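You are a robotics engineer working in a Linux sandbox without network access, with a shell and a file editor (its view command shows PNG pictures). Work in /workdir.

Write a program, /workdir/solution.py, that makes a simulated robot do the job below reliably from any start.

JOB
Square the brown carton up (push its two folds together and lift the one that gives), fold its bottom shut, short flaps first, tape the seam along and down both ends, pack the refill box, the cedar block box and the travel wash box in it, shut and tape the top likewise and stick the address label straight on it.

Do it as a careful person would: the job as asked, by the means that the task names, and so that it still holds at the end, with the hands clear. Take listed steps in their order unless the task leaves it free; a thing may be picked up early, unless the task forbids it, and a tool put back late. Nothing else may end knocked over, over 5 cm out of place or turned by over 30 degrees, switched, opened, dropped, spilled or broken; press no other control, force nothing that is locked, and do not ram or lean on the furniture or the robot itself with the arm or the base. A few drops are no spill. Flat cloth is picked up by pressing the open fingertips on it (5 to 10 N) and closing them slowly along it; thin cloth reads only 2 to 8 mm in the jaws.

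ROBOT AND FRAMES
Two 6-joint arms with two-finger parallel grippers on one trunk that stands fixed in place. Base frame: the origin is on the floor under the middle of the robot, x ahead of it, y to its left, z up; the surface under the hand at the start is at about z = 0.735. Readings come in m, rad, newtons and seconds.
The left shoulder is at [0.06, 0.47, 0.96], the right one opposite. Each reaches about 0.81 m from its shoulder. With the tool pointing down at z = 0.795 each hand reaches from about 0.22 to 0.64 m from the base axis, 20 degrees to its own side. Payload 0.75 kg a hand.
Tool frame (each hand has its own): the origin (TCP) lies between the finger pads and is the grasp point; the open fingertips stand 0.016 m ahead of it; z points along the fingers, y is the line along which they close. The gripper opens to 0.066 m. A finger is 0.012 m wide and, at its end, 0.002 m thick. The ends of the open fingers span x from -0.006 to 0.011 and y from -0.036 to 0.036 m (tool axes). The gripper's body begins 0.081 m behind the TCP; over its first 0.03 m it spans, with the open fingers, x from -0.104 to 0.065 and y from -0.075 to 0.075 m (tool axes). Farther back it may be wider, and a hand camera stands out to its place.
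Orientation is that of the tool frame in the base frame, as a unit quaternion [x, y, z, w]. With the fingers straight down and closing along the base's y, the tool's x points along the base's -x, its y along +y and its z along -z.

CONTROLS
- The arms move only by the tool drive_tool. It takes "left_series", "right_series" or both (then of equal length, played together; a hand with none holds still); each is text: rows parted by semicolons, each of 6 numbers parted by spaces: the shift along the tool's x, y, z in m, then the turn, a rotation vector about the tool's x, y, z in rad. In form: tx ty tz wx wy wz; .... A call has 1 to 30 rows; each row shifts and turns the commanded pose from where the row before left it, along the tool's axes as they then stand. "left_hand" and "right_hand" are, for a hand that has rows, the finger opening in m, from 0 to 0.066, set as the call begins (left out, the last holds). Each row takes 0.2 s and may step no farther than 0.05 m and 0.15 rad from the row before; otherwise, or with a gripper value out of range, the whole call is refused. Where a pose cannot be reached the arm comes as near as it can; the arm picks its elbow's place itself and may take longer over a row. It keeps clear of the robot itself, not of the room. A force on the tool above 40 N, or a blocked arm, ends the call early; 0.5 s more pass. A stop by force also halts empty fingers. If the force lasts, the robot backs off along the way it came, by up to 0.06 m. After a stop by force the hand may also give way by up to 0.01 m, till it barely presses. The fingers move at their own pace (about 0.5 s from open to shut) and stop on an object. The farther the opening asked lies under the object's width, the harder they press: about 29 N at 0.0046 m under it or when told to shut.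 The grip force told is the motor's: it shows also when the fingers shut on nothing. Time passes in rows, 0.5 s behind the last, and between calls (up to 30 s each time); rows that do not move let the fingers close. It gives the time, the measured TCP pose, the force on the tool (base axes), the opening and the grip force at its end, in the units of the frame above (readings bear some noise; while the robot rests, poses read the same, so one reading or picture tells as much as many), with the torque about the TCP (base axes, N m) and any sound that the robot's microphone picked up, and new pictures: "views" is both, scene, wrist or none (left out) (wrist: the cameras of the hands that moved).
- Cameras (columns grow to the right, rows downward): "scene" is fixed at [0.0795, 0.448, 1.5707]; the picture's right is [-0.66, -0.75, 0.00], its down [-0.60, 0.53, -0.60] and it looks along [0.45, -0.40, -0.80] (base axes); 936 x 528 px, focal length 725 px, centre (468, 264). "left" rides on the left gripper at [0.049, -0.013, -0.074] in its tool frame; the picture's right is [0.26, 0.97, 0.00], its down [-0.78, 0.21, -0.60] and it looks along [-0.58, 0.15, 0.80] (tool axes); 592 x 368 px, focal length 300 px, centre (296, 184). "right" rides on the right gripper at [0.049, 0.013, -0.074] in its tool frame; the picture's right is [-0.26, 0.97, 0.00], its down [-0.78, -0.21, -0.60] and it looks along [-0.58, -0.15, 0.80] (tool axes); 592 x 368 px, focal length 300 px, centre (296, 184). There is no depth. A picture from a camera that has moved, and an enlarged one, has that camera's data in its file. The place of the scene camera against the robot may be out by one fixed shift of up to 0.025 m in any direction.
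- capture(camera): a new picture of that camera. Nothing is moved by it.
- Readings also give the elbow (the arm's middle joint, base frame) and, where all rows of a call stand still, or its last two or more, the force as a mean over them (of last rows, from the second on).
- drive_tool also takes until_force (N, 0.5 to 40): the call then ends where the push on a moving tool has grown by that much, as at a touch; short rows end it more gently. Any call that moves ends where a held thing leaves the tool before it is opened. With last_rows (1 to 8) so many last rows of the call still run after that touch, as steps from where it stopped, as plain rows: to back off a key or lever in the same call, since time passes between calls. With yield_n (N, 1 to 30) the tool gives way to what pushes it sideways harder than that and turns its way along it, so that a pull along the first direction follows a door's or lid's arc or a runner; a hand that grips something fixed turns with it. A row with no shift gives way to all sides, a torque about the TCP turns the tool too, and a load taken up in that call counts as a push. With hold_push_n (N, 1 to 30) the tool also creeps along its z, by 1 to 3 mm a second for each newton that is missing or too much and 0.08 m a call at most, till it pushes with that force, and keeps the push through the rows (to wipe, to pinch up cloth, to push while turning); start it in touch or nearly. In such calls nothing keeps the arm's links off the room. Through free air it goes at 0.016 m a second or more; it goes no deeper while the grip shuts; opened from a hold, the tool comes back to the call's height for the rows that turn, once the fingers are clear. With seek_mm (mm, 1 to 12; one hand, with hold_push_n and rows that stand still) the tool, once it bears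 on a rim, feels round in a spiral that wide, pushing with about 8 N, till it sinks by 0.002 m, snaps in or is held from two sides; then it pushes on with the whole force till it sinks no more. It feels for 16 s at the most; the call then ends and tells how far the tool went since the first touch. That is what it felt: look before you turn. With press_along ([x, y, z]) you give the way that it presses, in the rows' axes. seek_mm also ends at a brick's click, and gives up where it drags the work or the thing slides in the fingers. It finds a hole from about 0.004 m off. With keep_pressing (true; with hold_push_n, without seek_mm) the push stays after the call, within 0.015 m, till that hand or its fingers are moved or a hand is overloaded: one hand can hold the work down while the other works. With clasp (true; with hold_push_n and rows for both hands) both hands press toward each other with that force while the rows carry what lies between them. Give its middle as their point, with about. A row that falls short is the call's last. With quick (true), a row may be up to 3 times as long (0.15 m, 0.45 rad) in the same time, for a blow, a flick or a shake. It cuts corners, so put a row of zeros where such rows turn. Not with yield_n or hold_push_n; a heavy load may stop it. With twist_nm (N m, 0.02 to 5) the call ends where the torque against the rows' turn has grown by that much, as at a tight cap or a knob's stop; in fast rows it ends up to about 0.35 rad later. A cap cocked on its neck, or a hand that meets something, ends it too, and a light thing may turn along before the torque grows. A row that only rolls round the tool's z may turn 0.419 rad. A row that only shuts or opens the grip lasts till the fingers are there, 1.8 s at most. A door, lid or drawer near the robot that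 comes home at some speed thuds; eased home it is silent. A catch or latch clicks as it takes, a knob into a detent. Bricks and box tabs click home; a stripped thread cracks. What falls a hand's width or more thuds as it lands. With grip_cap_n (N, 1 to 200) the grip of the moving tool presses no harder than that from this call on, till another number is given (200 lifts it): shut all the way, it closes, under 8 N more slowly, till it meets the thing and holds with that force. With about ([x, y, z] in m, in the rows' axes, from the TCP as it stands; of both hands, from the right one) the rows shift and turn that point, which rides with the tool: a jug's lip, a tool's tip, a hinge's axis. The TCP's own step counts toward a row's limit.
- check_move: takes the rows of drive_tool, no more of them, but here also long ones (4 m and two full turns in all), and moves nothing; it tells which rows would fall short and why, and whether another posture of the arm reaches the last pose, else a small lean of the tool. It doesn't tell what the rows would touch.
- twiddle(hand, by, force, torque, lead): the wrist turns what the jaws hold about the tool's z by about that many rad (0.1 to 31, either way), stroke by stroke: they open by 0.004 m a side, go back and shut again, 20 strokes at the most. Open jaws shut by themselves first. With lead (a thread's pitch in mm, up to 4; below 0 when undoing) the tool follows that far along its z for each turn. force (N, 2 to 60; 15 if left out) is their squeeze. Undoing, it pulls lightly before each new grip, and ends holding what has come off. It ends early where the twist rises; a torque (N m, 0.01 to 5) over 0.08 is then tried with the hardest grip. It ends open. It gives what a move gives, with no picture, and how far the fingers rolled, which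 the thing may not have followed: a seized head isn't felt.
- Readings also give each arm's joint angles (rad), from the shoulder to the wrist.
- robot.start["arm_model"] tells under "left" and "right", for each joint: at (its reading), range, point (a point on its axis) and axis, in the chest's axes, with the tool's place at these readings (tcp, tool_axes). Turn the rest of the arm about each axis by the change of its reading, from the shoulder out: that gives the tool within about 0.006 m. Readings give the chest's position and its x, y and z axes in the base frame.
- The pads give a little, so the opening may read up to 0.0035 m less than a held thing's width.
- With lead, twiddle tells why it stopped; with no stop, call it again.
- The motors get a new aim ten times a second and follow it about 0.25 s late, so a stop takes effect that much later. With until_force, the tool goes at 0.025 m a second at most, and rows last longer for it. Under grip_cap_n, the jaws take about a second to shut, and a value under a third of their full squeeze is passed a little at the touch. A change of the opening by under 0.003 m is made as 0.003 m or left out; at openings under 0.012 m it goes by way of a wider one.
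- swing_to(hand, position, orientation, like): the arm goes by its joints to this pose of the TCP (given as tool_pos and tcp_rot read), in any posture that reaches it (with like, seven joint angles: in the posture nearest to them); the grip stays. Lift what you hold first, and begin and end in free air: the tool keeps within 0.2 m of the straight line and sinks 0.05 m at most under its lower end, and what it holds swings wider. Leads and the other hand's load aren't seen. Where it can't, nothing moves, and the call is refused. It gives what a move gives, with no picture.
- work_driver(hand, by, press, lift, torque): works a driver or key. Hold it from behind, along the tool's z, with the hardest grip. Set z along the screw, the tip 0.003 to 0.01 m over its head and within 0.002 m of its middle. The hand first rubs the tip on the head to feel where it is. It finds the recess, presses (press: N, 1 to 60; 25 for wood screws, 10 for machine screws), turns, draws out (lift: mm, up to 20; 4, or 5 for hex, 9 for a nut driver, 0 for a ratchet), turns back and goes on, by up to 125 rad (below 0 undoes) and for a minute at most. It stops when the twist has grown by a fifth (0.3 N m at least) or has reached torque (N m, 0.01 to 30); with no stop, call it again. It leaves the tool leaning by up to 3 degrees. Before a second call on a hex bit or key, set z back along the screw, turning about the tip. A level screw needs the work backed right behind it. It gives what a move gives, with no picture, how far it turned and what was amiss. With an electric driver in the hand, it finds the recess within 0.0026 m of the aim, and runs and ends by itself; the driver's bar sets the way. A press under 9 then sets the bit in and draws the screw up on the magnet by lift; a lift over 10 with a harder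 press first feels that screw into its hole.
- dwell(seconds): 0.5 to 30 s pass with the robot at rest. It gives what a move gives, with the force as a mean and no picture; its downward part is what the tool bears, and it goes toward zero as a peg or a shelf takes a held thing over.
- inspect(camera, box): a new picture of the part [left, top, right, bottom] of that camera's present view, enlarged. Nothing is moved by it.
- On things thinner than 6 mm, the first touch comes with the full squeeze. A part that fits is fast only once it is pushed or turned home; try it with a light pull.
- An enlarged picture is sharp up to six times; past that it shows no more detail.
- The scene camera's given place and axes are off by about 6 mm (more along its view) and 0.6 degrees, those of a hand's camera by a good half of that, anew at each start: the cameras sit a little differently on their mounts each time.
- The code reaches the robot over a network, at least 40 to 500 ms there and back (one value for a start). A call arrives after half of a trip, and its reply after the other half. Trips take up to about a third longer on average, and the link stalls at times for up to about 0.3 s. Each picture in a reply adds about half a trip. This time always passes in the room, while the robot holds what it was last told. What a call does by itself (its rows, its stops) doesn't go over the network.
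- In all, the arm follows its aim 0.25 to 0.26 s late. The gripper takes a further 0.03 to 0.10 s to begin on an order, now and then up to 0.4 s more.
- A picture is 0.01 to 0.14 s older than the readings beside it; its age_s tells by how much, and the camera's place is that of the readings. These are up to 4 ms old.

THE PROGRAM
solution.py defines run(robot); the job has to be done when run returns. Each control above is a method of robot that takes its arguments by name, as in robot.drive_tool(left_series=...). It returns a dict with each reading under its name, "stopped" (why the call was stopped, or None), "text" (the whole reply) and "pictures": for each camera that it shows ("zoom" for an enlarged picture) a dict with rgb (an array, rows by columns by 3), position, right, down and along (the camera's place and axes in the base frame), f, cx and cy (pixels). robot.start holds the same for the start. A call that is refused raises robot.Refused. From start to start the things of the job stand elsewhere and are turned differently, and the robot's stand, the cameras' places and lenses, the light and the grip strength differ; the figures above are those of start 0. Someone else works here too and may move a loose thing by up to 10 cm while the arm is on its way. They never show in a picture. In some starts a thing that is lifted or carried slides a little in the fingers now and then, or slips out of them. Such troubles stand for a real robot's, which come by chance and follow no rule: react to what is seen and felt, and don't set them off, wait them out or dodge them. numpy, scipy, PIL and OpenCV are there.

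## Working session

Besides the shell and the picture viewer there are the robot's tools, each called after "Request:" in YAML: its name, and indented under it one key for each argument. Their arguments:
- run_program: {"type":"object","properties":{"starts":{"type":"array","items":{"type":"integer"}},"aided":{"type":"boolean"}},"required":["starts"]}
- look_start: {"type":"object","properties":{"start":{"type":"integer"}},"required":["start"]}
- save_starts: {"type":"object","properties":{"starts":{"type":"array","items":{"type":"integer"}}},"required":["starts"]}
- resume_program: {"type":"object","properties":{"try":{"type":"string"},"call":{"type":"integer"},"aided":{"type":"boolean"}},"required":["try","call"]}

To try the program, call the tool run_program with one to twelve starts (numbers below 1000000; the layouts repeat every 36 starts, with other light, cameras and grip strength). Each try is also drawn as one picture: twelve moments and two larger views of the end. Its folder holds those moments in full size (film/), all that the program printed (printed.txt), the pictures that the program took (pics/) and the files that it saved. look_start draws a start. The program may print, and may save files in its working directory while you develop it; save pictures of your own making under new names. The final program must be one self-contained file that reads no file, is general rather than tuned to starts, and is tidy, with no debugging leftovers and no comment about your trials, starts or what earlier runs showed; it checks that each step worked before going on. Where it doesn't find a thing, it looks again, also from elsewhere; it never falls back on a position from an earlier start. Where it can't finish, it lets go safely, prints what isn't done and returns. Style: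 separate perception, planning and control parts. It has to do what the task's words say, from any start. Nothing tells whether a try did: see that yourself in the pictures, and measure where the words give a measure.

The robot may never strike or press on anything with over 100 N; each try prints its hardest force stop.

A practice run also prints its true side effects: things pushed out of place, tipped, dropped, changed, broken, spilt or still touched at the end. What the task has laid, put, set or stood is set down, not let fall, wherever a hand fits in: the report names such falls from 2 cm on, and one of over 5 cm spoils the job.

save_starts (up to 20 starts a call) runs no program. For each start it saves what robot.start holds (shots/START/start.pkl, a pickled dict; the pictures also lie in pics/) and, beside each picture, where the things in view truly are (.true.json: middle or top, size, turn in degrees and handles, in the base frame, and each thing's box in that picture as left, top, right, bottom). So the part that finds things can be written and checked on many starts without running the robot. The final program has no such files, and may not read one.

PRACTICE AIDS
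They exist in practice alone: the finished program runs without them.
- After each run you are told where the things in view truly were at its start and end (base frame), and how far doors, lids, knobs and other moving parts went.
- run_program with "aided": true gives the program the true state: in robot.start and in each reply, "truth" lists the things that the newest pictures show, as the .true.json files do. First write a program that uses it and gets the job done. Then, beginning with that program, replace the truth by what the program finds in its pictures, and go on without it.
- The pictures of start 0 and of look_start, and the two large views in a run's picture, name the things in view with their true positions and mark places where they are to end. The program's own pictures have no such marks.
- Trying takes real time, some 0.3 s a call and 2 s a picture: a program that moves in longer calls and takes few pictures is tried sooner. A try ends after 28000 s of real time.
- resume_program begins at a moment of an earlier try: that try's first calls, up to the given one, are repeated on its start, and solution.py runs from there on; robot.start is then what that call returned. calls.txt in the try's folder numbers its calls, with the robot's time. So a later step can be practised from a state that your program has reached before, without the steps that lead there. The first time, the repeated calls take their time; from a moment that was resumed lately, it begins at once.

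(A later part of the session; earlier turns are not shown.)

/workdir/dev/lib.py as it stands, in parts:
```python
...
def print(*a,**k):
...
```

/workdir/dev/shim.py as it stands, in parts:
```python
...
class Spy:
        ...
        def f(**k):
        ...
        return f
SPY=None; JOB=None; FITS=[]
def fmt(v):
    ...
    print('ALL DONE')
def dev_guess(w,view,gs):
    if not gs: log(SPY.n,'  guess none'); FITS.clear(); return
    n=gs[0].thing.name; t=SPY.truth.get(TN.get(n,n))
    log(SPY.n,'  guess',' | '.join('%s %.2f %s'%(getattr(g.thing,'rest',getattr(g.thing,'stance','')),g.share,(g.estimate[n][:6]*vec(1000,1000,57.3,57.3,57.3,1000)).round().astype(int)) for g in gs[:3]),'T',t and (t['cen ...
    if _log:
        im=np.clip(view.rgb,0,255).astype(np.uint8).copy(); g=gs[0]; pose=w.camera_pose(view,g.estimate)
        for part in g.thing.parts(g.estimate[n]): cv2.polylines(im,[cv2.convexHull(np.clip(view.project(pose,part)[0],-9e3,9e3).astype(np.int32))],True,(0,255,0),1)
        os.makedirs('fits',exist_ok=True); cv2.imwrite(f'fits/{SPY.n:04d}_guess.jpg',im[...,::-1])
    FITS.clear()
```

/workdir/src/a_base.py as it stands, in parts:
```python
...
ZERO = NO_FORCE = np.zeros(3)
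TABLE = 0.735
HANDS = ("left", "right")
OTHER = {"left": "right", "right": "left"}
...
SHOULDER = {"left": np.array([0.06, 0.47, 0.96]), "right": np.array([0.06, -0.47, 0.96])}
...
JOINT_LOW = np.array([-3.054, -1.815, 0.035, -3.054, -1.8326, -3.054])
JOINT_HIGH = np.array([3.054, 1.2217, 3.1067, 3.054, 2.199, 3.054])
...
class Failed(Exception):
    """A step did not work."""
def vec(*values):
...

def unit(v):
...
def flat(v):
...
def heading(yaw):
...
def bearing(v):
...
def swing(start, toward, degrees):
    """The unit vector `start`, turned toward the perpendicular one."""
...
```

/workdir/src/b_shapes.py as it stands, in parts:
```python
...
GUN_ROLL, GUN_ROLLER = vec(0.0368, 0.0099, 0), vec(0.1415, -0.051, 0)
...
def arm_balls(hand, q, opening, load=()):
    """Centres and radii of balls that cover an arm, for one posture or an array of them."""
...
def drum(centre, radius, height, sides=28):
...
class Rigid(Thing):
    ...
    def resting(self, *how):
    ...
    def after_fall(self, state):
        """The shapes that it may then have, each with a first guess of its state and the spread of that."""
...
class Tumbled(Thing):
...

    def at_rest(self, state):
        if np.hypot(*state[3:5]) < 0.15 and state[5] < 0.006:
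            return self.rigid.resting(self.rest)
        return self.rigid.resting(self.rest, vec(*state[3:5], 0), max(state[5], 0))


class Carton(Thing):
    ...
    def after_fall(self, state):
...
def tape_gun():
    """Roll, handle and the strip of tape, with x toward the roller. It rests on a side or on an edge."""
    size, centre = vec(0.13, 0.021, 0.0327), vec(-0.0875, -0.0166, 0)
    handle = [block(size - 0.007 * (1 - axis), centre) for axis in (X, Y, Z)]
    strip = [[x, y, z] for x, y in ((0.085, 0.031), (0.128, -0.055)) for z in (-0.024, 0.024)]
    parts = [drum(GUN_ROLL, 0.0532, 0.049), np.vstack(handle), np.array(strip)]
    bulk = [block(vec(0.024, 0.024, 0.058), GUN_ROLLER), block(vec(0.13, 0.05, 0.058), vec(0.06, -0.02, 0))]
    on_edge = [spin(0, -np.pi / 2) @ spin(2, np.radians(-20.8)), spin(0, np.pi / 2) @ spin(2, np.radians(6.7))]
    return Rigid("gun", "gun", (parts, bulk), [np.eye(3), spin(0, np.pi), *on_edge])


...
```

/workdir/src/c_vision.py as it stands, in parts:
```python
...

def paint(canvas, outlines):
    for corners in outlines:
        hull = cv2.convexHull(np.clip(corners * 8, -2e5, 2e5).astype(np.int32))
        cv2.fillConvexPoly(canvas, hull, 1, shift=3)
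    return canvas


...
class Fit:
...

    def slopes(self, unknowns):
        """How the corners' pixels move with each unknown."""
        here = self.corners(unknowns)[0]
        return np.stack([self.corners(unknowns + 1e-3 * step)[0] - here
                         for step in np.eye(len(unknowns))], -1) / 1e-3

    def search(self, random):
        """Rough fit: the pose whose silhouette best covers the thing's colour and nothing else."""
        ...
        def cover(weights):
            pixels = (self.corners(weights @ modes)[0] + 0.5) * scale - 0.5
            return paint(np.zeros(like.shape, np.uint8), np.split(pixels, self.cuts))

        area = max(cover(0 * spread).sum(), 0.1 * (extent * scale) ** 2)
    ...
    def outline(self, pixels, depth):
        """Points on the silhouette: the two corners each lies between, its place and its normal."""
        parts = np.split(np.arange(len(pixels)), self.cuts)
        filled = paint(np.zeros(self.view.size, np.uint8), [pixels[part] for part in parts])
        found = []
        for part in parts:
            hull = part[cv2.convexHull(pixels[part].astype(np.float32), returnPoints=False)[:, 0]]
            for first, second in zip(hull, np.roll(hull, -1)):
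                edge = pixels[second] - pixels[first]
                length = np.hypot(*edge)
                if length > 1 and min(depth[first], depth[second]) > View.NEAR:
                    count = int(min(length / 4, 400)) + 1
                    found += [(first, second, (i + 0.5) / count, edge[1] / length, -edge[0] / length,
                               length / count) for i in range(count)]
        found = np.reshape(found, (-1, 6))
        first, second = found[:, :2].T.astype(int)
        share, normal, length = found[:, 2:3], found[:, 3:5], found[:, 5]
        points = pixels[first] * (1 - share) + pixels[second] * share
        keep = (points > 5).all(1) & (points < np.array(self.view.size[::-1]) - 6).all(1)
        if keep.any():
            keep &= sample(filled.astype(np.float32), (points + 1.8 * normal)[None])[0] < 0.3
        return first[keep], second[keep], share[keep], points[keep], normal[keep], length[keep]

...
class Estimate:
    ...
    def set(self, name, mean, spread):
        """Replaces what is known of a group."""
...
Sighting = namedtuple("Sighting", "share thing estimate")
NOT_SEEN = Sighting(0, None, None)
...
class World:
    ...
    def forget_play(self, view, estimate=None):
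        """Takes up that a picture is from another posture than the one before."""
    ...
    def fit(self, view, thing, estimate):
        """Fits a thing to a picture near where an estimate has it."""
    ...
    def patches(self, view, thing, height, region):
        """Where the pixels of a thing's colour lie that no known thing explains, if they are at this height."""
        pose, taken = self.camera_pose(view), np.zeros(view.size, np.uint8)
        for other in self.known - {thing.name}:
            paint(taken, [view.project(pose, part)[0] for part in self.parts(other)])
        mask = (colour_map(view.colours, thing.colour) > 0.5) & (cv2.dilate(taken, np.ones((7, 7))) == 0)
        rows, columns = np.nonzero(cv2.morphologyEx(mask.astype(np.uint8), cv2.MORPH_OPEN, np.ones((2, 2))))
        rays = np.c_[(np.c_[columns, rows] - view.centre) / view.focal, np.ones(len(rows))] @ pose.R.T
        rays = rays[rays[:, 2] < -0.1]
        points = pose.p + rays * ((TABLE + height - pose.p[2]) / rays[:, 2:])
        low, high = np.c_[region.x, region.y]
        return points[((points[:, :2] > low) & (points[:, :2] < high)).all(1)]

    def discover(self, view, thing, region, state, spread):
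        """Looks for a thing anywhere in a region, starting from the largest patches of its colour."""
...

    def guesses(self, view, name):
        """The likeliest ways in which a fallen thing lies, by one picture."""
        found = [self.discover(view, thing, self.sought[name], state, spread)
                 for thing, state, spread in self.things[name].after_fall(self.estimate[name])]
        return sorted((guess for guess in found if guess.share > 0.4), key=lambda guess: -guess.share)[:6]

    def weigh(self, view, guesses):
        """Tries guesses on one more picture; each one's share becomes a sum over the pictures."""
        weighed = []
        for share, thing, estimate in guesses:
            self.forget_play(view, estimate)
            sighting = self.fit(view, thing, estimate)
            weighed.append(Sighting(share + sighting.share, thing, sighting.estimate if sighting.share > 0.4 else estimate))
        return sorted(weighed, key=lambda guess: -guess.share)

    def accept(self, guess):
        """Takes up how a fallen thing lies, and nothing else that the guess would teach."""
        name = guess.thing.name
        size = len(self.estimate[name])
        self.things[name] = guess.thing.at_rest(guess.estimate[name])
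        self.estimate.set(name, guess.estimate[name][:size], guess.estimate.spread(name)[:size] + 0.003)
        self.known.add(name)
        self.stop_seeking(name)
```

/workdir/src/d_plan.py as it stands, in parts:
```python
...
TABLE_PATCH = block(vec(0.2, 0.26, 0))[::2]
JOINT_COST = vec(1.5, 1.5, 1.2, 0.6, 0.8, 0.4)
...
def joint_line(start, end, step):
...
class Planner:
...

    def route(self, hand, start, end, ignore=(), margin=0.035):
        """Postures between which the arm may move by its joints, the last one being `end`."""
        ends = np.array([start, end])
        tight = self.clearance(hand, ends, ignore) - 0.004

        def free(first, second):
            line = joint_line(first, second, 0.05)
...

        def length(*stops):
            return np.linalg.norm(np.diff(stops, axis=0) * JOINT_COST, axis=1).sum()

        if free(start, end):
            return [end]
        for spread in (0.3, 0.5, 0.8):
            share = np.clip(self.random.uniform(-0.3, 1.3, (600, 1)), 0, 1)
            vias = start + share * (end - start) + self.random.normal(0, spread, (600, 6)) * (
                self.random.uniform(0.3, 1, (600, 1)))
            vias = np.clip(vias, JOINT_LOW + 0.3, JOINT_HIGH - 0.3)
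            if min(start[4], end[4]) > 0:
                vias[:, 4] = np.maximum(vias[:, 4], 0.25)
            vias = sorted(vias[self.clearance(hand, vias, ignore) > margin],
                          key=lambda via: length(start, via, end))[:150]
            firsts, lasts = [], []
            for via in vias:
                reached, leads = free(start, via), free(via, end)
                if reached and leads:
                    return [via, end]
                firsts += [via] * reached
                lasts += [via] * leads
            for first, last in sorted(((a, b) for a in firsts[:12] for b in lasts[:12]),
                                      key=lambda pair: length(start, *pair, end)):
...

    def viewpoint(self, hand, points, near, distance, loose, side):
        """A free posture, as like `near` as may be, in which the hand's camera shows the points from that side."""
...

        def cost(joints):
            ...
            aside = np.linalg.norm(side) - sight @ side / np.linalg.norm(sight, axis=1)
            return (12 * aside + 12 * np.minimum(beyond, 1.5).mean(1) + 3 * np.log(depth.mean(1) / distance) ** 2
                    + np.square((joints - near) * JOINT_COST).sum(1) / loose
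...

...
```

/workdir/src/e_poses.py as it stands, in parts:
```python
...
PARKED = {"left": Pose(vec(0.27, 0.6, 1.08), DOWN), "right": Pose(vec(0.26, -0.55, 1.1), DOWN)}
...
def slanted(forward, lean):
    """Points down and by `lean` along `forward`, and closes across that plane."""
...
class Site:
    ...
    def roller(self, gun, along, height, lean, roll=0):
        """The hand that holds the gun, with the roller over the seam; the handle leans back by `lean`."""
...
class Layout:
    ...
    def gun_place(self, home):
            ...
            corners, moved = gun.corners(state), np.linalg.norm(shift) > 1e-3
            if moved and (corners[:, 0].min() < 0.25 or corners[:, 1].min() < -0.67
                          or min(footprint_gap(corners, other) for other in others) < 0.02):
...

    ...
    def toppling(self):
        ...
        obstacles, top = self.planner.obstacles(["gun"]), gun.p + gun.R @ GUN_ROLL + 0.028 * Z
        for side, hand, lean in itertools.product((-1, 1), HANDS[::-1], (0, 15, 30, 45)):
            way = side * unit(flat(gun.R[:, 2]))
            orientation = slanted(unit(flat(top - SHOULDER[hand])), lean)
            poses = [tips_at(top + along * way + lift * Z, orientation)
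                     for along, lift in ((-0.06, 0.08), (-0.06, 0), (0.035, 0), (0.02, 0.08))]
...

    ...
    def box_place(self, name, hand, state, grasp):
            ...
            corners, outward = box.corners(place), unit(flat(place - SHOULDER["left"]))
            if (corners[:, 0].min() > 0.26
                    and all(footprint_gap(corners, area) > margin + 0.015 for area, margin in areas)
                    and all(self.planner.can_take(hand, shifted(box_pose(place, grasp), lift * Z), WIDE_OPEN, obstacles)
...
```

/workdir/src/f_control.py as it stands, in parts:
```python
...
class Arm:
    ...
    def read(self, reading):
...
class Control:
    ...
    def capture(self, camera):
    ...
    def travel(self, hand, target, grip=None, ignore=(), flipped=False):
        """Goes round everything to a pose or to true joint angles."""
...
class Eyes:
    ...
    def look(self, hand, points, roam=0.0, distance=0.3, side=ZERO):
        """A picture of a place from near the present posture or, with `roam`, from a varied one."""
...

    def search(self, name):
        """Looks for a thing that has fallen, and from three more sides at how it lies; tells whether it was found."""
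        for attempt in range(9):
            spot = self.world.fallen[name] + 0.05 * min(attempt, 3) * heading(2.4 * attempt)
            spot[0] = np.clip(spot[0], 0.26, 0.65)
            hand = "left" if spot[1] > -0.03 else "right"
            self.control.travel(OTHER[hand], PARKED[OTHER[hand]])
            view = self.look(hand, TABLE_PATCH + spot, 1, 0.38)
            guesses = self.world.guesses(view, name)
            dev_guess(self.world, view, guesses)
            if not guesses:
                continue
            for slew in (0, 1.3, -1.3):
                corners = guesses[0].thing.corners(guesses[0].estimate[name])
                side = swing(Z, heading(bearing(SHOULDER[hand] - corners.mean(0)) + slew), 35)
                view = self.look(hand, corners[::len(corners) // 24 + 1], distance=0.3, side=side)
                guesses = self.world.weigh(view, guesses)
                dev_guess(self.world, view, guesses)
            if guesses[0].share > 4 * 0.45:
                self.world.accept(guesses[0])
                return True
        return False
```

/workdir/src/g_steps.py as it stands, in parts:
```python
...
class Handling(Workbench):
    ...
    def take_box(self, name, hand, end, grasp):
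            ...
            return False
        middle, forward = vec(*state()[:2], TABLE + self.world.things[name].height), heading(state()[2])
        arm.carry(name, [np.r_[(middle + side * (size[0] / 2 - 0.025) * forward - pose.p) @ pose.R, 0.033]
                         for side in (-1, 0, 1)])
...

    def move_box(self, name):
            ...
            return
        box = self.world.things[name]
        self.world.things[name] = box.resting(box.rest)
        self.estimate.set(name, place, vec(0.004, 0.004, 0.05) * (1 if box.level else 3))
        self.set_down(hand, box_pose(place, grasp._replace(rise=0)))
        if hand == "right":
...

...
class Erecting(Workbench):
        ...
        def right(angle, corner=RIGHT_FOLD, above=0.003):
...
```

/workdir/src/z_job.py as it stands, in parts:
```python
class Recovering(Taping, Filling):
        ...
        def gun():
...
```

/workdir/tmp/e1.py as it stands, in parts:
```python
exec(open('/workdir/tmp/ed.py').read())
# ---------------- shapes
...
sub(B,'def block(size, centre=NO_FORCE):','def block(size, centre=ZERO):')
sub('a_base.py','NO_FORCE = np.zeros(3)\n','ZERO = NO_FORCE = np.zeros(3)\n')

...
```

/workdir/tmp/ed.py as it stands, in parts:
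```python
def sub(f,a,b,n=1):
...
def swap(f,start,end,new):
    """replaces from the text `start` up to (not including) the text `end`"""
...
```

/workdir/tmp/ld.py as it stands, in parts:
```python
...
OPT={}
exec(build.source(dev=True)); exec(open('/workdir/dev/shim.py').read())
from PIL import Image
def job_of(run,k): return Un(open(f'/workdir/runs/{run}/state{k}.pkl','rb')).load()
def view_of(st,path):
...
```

View /workdir/tmp/s1.png

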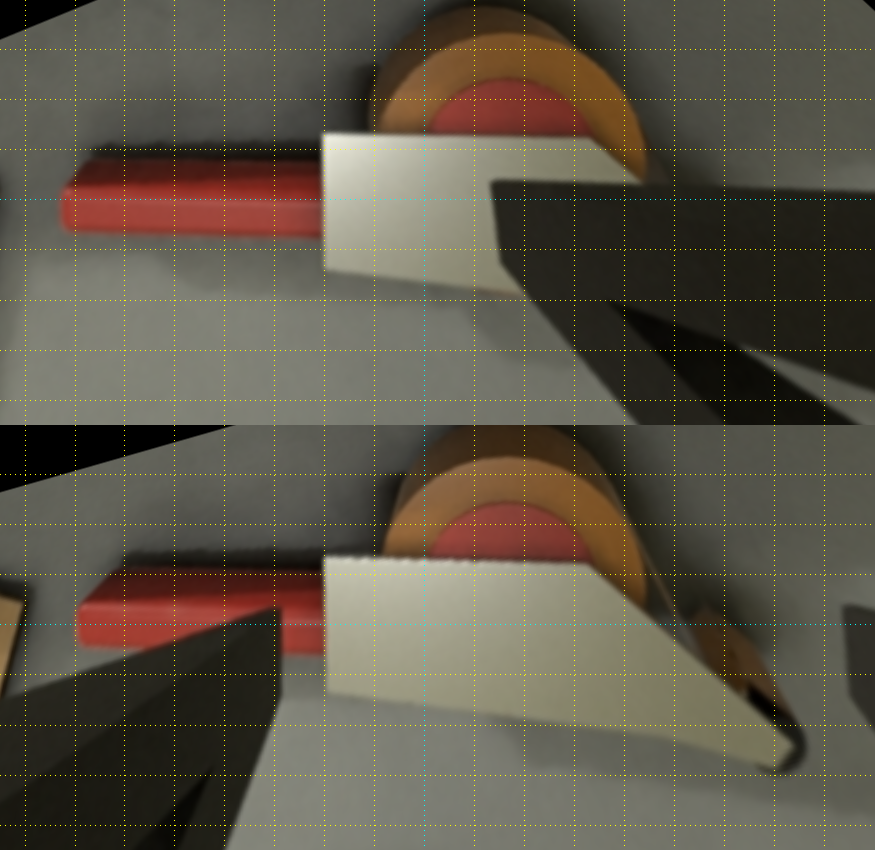

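```bash
cd /workdir && grep -h TROUBLE runs/091_start101/log.txt runs/091_start140/log.txt | grep "step 2" | cut -c1-200; sed -n '/^151 restore/,/^159/p' runs/091_start114/log.txt | cut -c1-120
cat > tmp/e2.py <<'E'
exec(open('/workdir/tmp/ed.py').read())
B,C,D,P,F,G,J='b_shapes.py c_vision.py d_plan.py e_poses.py f_control.py g_steps.py z_job.py'.split()
sub(B,'''    """Roll, handle and the strip of tape, with x toward the roller. It rests on a side or on an edge."""''',
'''    """Roll, handle, strip of tape and side plate, with x toward the roller. It rests on a side or on an edge."""''')
sub(B,'''np.vstack(handle), np.array(strip)]
''','''np.vstack(handle), np.array(strip), np.array(plate)]
''')
sub(B,'''    parts = [drum(GUN_ROLL''','''    plate = [[x, y, -0.028] for x, y in ((-0.038, 0.022), (0.07, 0.021), (0.15, -0.05), (0.143, -0.06), (-0.038, -0.032))]
    parts = [drum(GUN_ROLL''')
sub(C,'''    def slopes(self, unknowns):''','''    def split_parts(self, pixels):
        """Corner indices of the coloured parts, and of the gun's grey side plate if that hides them."""
        parts = np.split(np.arange(len(pixels)), self.cuts)
        if self.thing.colour != "gun":
            return parts, []
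        facing = cv2.contourArea(pixels[parts[-1]].astype(np.float32), oriented=True) < 0
        return parts[:-1], parts[-1:] * facing

    def slopes(self, unknowns):''')
sub(C,'''            return paint(np.zeros(like.shape, np.uint8), np.split(pixels, self.cuts))
''','''            parts, screens = ([pixels[part] for part in group] for group in self.split_parts(pixels))
            return paint(paint(np.zeros(like.shape, np.uint8), parts), screens, 0)
''')
sub(C,'''def paint(canvas, outlines):''','''def paint(canvas, outlines, value=1):''')
sub(C,'cv2.fillConvexPoly(canvas, hull, 1, shift=3)','cv2.fillConvexPoly(canvas, hull, value, shift=3)')
sub(C,'''        parts = np.split(np.arange(len(pixels)), self.cuts)
        filled = paint(np.zeros(self.view.size, np.uint8), [pixels[part] for part in parts])
''','''        parts, screens = self.split_parts(pixels)
        filled = paint(np.zeros(self.view.size, np.uint8), [pixels[part] for part in parts + screens])
''')
sub(C,'''        for other in self.known - {thing.name}:
''','''        for other in self.known - {thing.name, "flat carton"}:
''')
swap(C,'    def guesses(self','    def accept(','''    def guesses(self, view, name):
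        """The likeliest ways in which a fallen thing lies, by one picture."""
        self.forget_play(view)
        found = [self.discover(view, thing, self.sought[name], state, spread)
                 for thing, state, spread in self.things[name].after_fall(self.estimate[name])]
        return sorted((guess for guess in found if guess.share > 0.4), key=lambda guess: -guess.share)[:4]

    def best_guess(self, views, name):
        """The way of lying that fits several pictures best; its share is a mean over them."""
        best = NOT_SEEN
        for first in views:
            for total, thing, estimate in self.guesses(first, name):
                for view in (view for view in views if view is not first):
                    self.forget_play(view, estimate)
                    sighting = self.fit(view, thing, estimate)
                    total += sighting.share
                    estimate = sighting.estimate if sighting.share > 0.4 else estimate
                share = total / len(views) - 15 * thing.sunk(estimate[name])
                dev_guess(self, first, [Sighting(share, thing, estimate)], False)
                best = max(best, Sighting(share, thing, estimate), key=lambda guess: guess.share)
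        return best

''')
sub(B,'''    def at_rest(self, state):
        if np.hypot''','''    def sunk(self, state):
        return max(-state[5], 0)

    def at_rest(self, state):
        if np.hypot''')
sub(B,'''    def at_rest(self, state):
        return self

''','''    def sunk(self, state):
        return 0

    def at_rest(self, state):
        return self

''')
swap(F,'    def search(self, name):',None,'''    def search(self, name):
        """Looks for a thing that has fallen, and from three more sides at how it lies; tells whether it was found."""
        def hand_for(point):
            hand = "left" if point[1] > -0.03 else "right"
            self.control.travel(OTHER[hand], PARKED[OTHER[hand]])
            return hand

        for attempt in range(10):
            spot = self.world.fallen[name] + 0.04 * min(attempt, 5) * heading(2.4 * attempt)
            spot[0] = np.clip(spot[0], 0.3, 0.65)
            if attempt == 1:
                for hand in HANDS:
                    self.control.travel(hand, PARKED[hand])
                views = [self.control.capture("scene")]
            else:
                views = [self.look(hand_for(spot), TABLE_PATCH + spot, 1, 0.38)]
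            guesses = self.world.guesses(views[0], name)
            dev_guess(self.world, views[0], guesses)
            if not guesses:
                continue
            corners = guesses[0].thing.corners(guesses[0].estimate[name])
            hand = hand_for(corners.mean(0))
            for slew in (0, 1.3, -1.3):
                side = swing(Z, heading(bearing(SHOULDER[hand] - corners.mean(0)) + slew), 30)
                views.append(self.look(hand, corners[::len(corners) // 24 + 1], distance=0.32, side=side))
            best = self.world.best_guess(views, name)
            dev_guess(self.world, views[-1], [best] * (best.share > 0))
            if best.share > 0.45:
                self.world.accept(best)
                return True
        return False


''')
sub(D,'12 * np.minimum(beyond, 1.5)','18 * np.minimum(beyond, 1.5)')
swap(D,'    def route(self','        def length(','''    def over_table(self, hand, joints):
        """How far what a hand holds keeps from the table's edges, where it could fall to the floor."""
        held = self.arms[hand].held
        if not len(held):
            return np.ones(len(joints))
        middle = arm_balls(hand, joints, 0, held)[0][:, -len(held):].mean(1)
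        return np.minimum(middle[:, 0] - TABLE_NEAR_EDGE, TABLE_LEFT_EDGE - middle[:, 1]) - 0.04

    def route(self, hand, start, end, ignore=()):
        """Postures between which the arm may move by its joints, the last one being `end`."""
        def clearance(joints):
            return self.clearance(hand, joints, ignore)[:, None]

        def both(joints):
            return np.c_[clearance(joints), self.over_table(hand, joints)]

        for gaps, spread in ((both, 0.3), (both, 0.5), (clearance, 0.5), (clearance, 0.8)):
            stops = self.try_route(start, end, gaps, spread)
            if stops:
                return stops
        raise Failed(f"there is no free way for the {hand} arm")

    def try_route(self, start, end, gaps, spread, margin=0.035):
        """A way through up to two random postures on which all gaps stay over the margin, but for near its ends."""
        ends = np.array([start, end])
        tight = gaps(ends) - 0.004

        def free(first, second):
            line = joint_line(first, second, 0.05)
            away = np.abs((line[:, None] - ends) * JOINT_COST).max(-1, keepdims=True)
            return bool((gaps(line) > np.minimum((tight + 0.06 * away).min(1), margin)).all())

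''')
swap(D,'        for spread in (0.3, 0.5, 0.8):\n            share','    def viewpoint','''        share = np.clip(self.random.uniform(-0.3, 1.3, (600, 1)), 0, 1)
        scatter = self.random.normal(0, spread, (600, 6)) * self.random.uniform(0.3, 1, (600, 1))
        vias = np.clip(start + share * (end - start) + scatter, JOINT_LOW + 0.3, JOINT_HIGH - 0.3)
        if min(start[4], end[4]) > 0:
            vias[:, 4] = np.maximum(vias[:, 4], 0.25)
        firsts, lasts = [], []
        for via in sorted(vias[(gaps(vias) > margin).all(1)], key=lambda via: length(start, via, end))[:150]:
            reached, leads = free(start, via), free(via, end)
            if reached and leads:
                return [via, end]
            firsts += [via] * reached
            lasts += [via] * leads
        pairs = sorted(itertools.product(firsts[:12], lasts[:12]), key=lambda pair: length(start, *pair, end))
        return next(([*pair, end] for pair in pairs if free(*pair)), None)

''')
sub('a_base.py','TABLE = 0.735\n','TABLE, TABLE_NEAR_EDGE, TABLE_LEFT_EDGE = 0.735, 0.25, 0.6\n')
sub(P,'if (corners[:, 0].min() > 0.26\n','if (corners[:, 0].min() > TABLE_NEAR_EDGE + 0.025\n')
sub(P,'corners[:, 0].min() < 0.25 or','corners[:, 0].min() < TABLE_NEAR_EDGE or')
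sub(P,'''        for side, hand, lean in itertools.product((-1, 1), HANDS[::-1], (0, 15, 30, 45)):
            way = side * unit(flat(gun.R[:, 2]))
            orientation = slanted(unit(flat(top - SHOULDER[hand])), lean)
''','''        for side, hand, lean, slew in itertools.product((-1, 1), HANDS[::-1], (0, 20, 40), (0, 0.8, -0.8, 1.6, -1.6)):
            way = side * unit(flat(gun.R[:, 2]))
            orientation = slanted(heading(bearing(top - SHOULDER[hand]) + slew), lean)
''')
sub(G,'''        middle, forward = vec(*state()[:2], TABLE + self.world.things[name].height), heading(state()[2])
''','''        box = self.world.things[name]
        middle, forward = vec(*state()[:2], TABLE + box.height), heading(state()[2])
        self.world.things[name] = box.resting(int(np.argmin(np.abs(size[1:] - 0.001 - arm.opening))))
''')
sub(G,'''        box = self.world.things[name]
        self.world.things[name] = box.resting(box.rest)
        self.estimate.set(name, place, vec(0.004, 0.004, 0.05) * (1 if box.level else 3))
''','''        self.estimate.set(name, place, [0.005, 0.005, 0.06])
''')
E
python3 tmp/e2.py && python3 - <<'E'
p='/workdir/dev/shim.py'; s=open(p).read()
s=s.replace("def dev_guess(w,view,gs):\n","def dev_guess(w,view,gs,final=True):\n    if not final:\n        ALT.append(gs[0]); return\n    if ALT and gs: gs=gs+[g for g in sorted(ALT,key=lambda g:-g.share) if getattr(g.thing,'rest',0)!=getattr(gs[0].thing,'rest',0)][:1]\n    ALT.clear()\n").replace("SPY=None; JOB=None;","ALT=[]; SPY=None; JOB=None;")
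open(p,'w').write(s)
E
cat > tmp/t_off.py <<'E'
exec(open('/workdir/tmp/ld.py').read())
import time
def go(run,k,files,name):
    global SPY
    st=job_of(run,k); w=st[0].world
    SPY=namedtuple('S','n truth')(0,st[2]); w.things['gun']=tape_gun()
    views=[view_of(st,f'/workdir/runs/{run}/pics/{f}.png') for f in files]
    t=time.time(); b=w.best_guess(views,name); dev_guess(w,views[-1],[b]*(b.share>0)); print('  cpu',time.time()-t)
go('091_start140','T257',['295_right','298_right','301_right','305_right'],'gun')
fs=[f.split('/')[-1][:-4] for f in sorted(glob.glob('/workdir/runs/091_start101/pics/*right.png'))]; print(fs[5:20])
ks=sorted(int(f.split('T')[-1][:-4]) for f in glob.glob('/workdir/runs/091_start101/stateT*.pkl')); print(ks)
go('091_start101','T164',fs[7:11],'gun')
go('091_start101','T164',fs[11:15],'gun')
E
python3 tmp/t_off.py
```

```text
TROUBLE 47 step 2 the left arm cannot take the pose it needs ['f', 'travel']
TROUBLE 145 step 2 the left hand was stopped on its way ['make_room', 'move_box', 'take_box', 'move', 'move_both']
151 restore 0 True [339.1 -401.0 -1.53] [339.1 -400.4 -1.53] 
154   see l tra?** 0.51
157   see l tra* 0.76(1 -2 -0)
159 TRUTH travel wash box ([0.286, 0.296, 0.752], -178.0, 0, 0)Traceback (most recent call last):
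  File "/workdir/tmp/t_off.py", line 9, in <module>
    go('091_start140','T257',['295_right','298_right','301_right','305_right'],'gun')
    ~~^^^^^^^^^^^^^^^^^^^^^^^^^^^^^^^^^^^^^^^^^^^^^^^^^^^^^^^^^^^^^^^^^^^^^^^^^^^^^^^
  File "/workdir/tmp/t_off.py", line 8, in go
    t=time.time(); b=w.best_guess(views,name); dev_guess(w,views[-1],[b]*(b.share>0)); print('  cpu',time.time()-t)
                                                                     ~~~^^~~~~~~~~~~
TypeError: can't multiply sequence by non-int of type 'numpy.bool'
```

```bash
cd /workdir && wc -l src/*
```

```text
   172 src/a_base.py
   243 src/b_shapes.py
   545 src/c_vision.py
   152 src/d_plan.py
   346 src/e_poses.py
   388 src/f_control.py
   933 src/g_steps.py
   171 src/z_job.py
  2950 total
```

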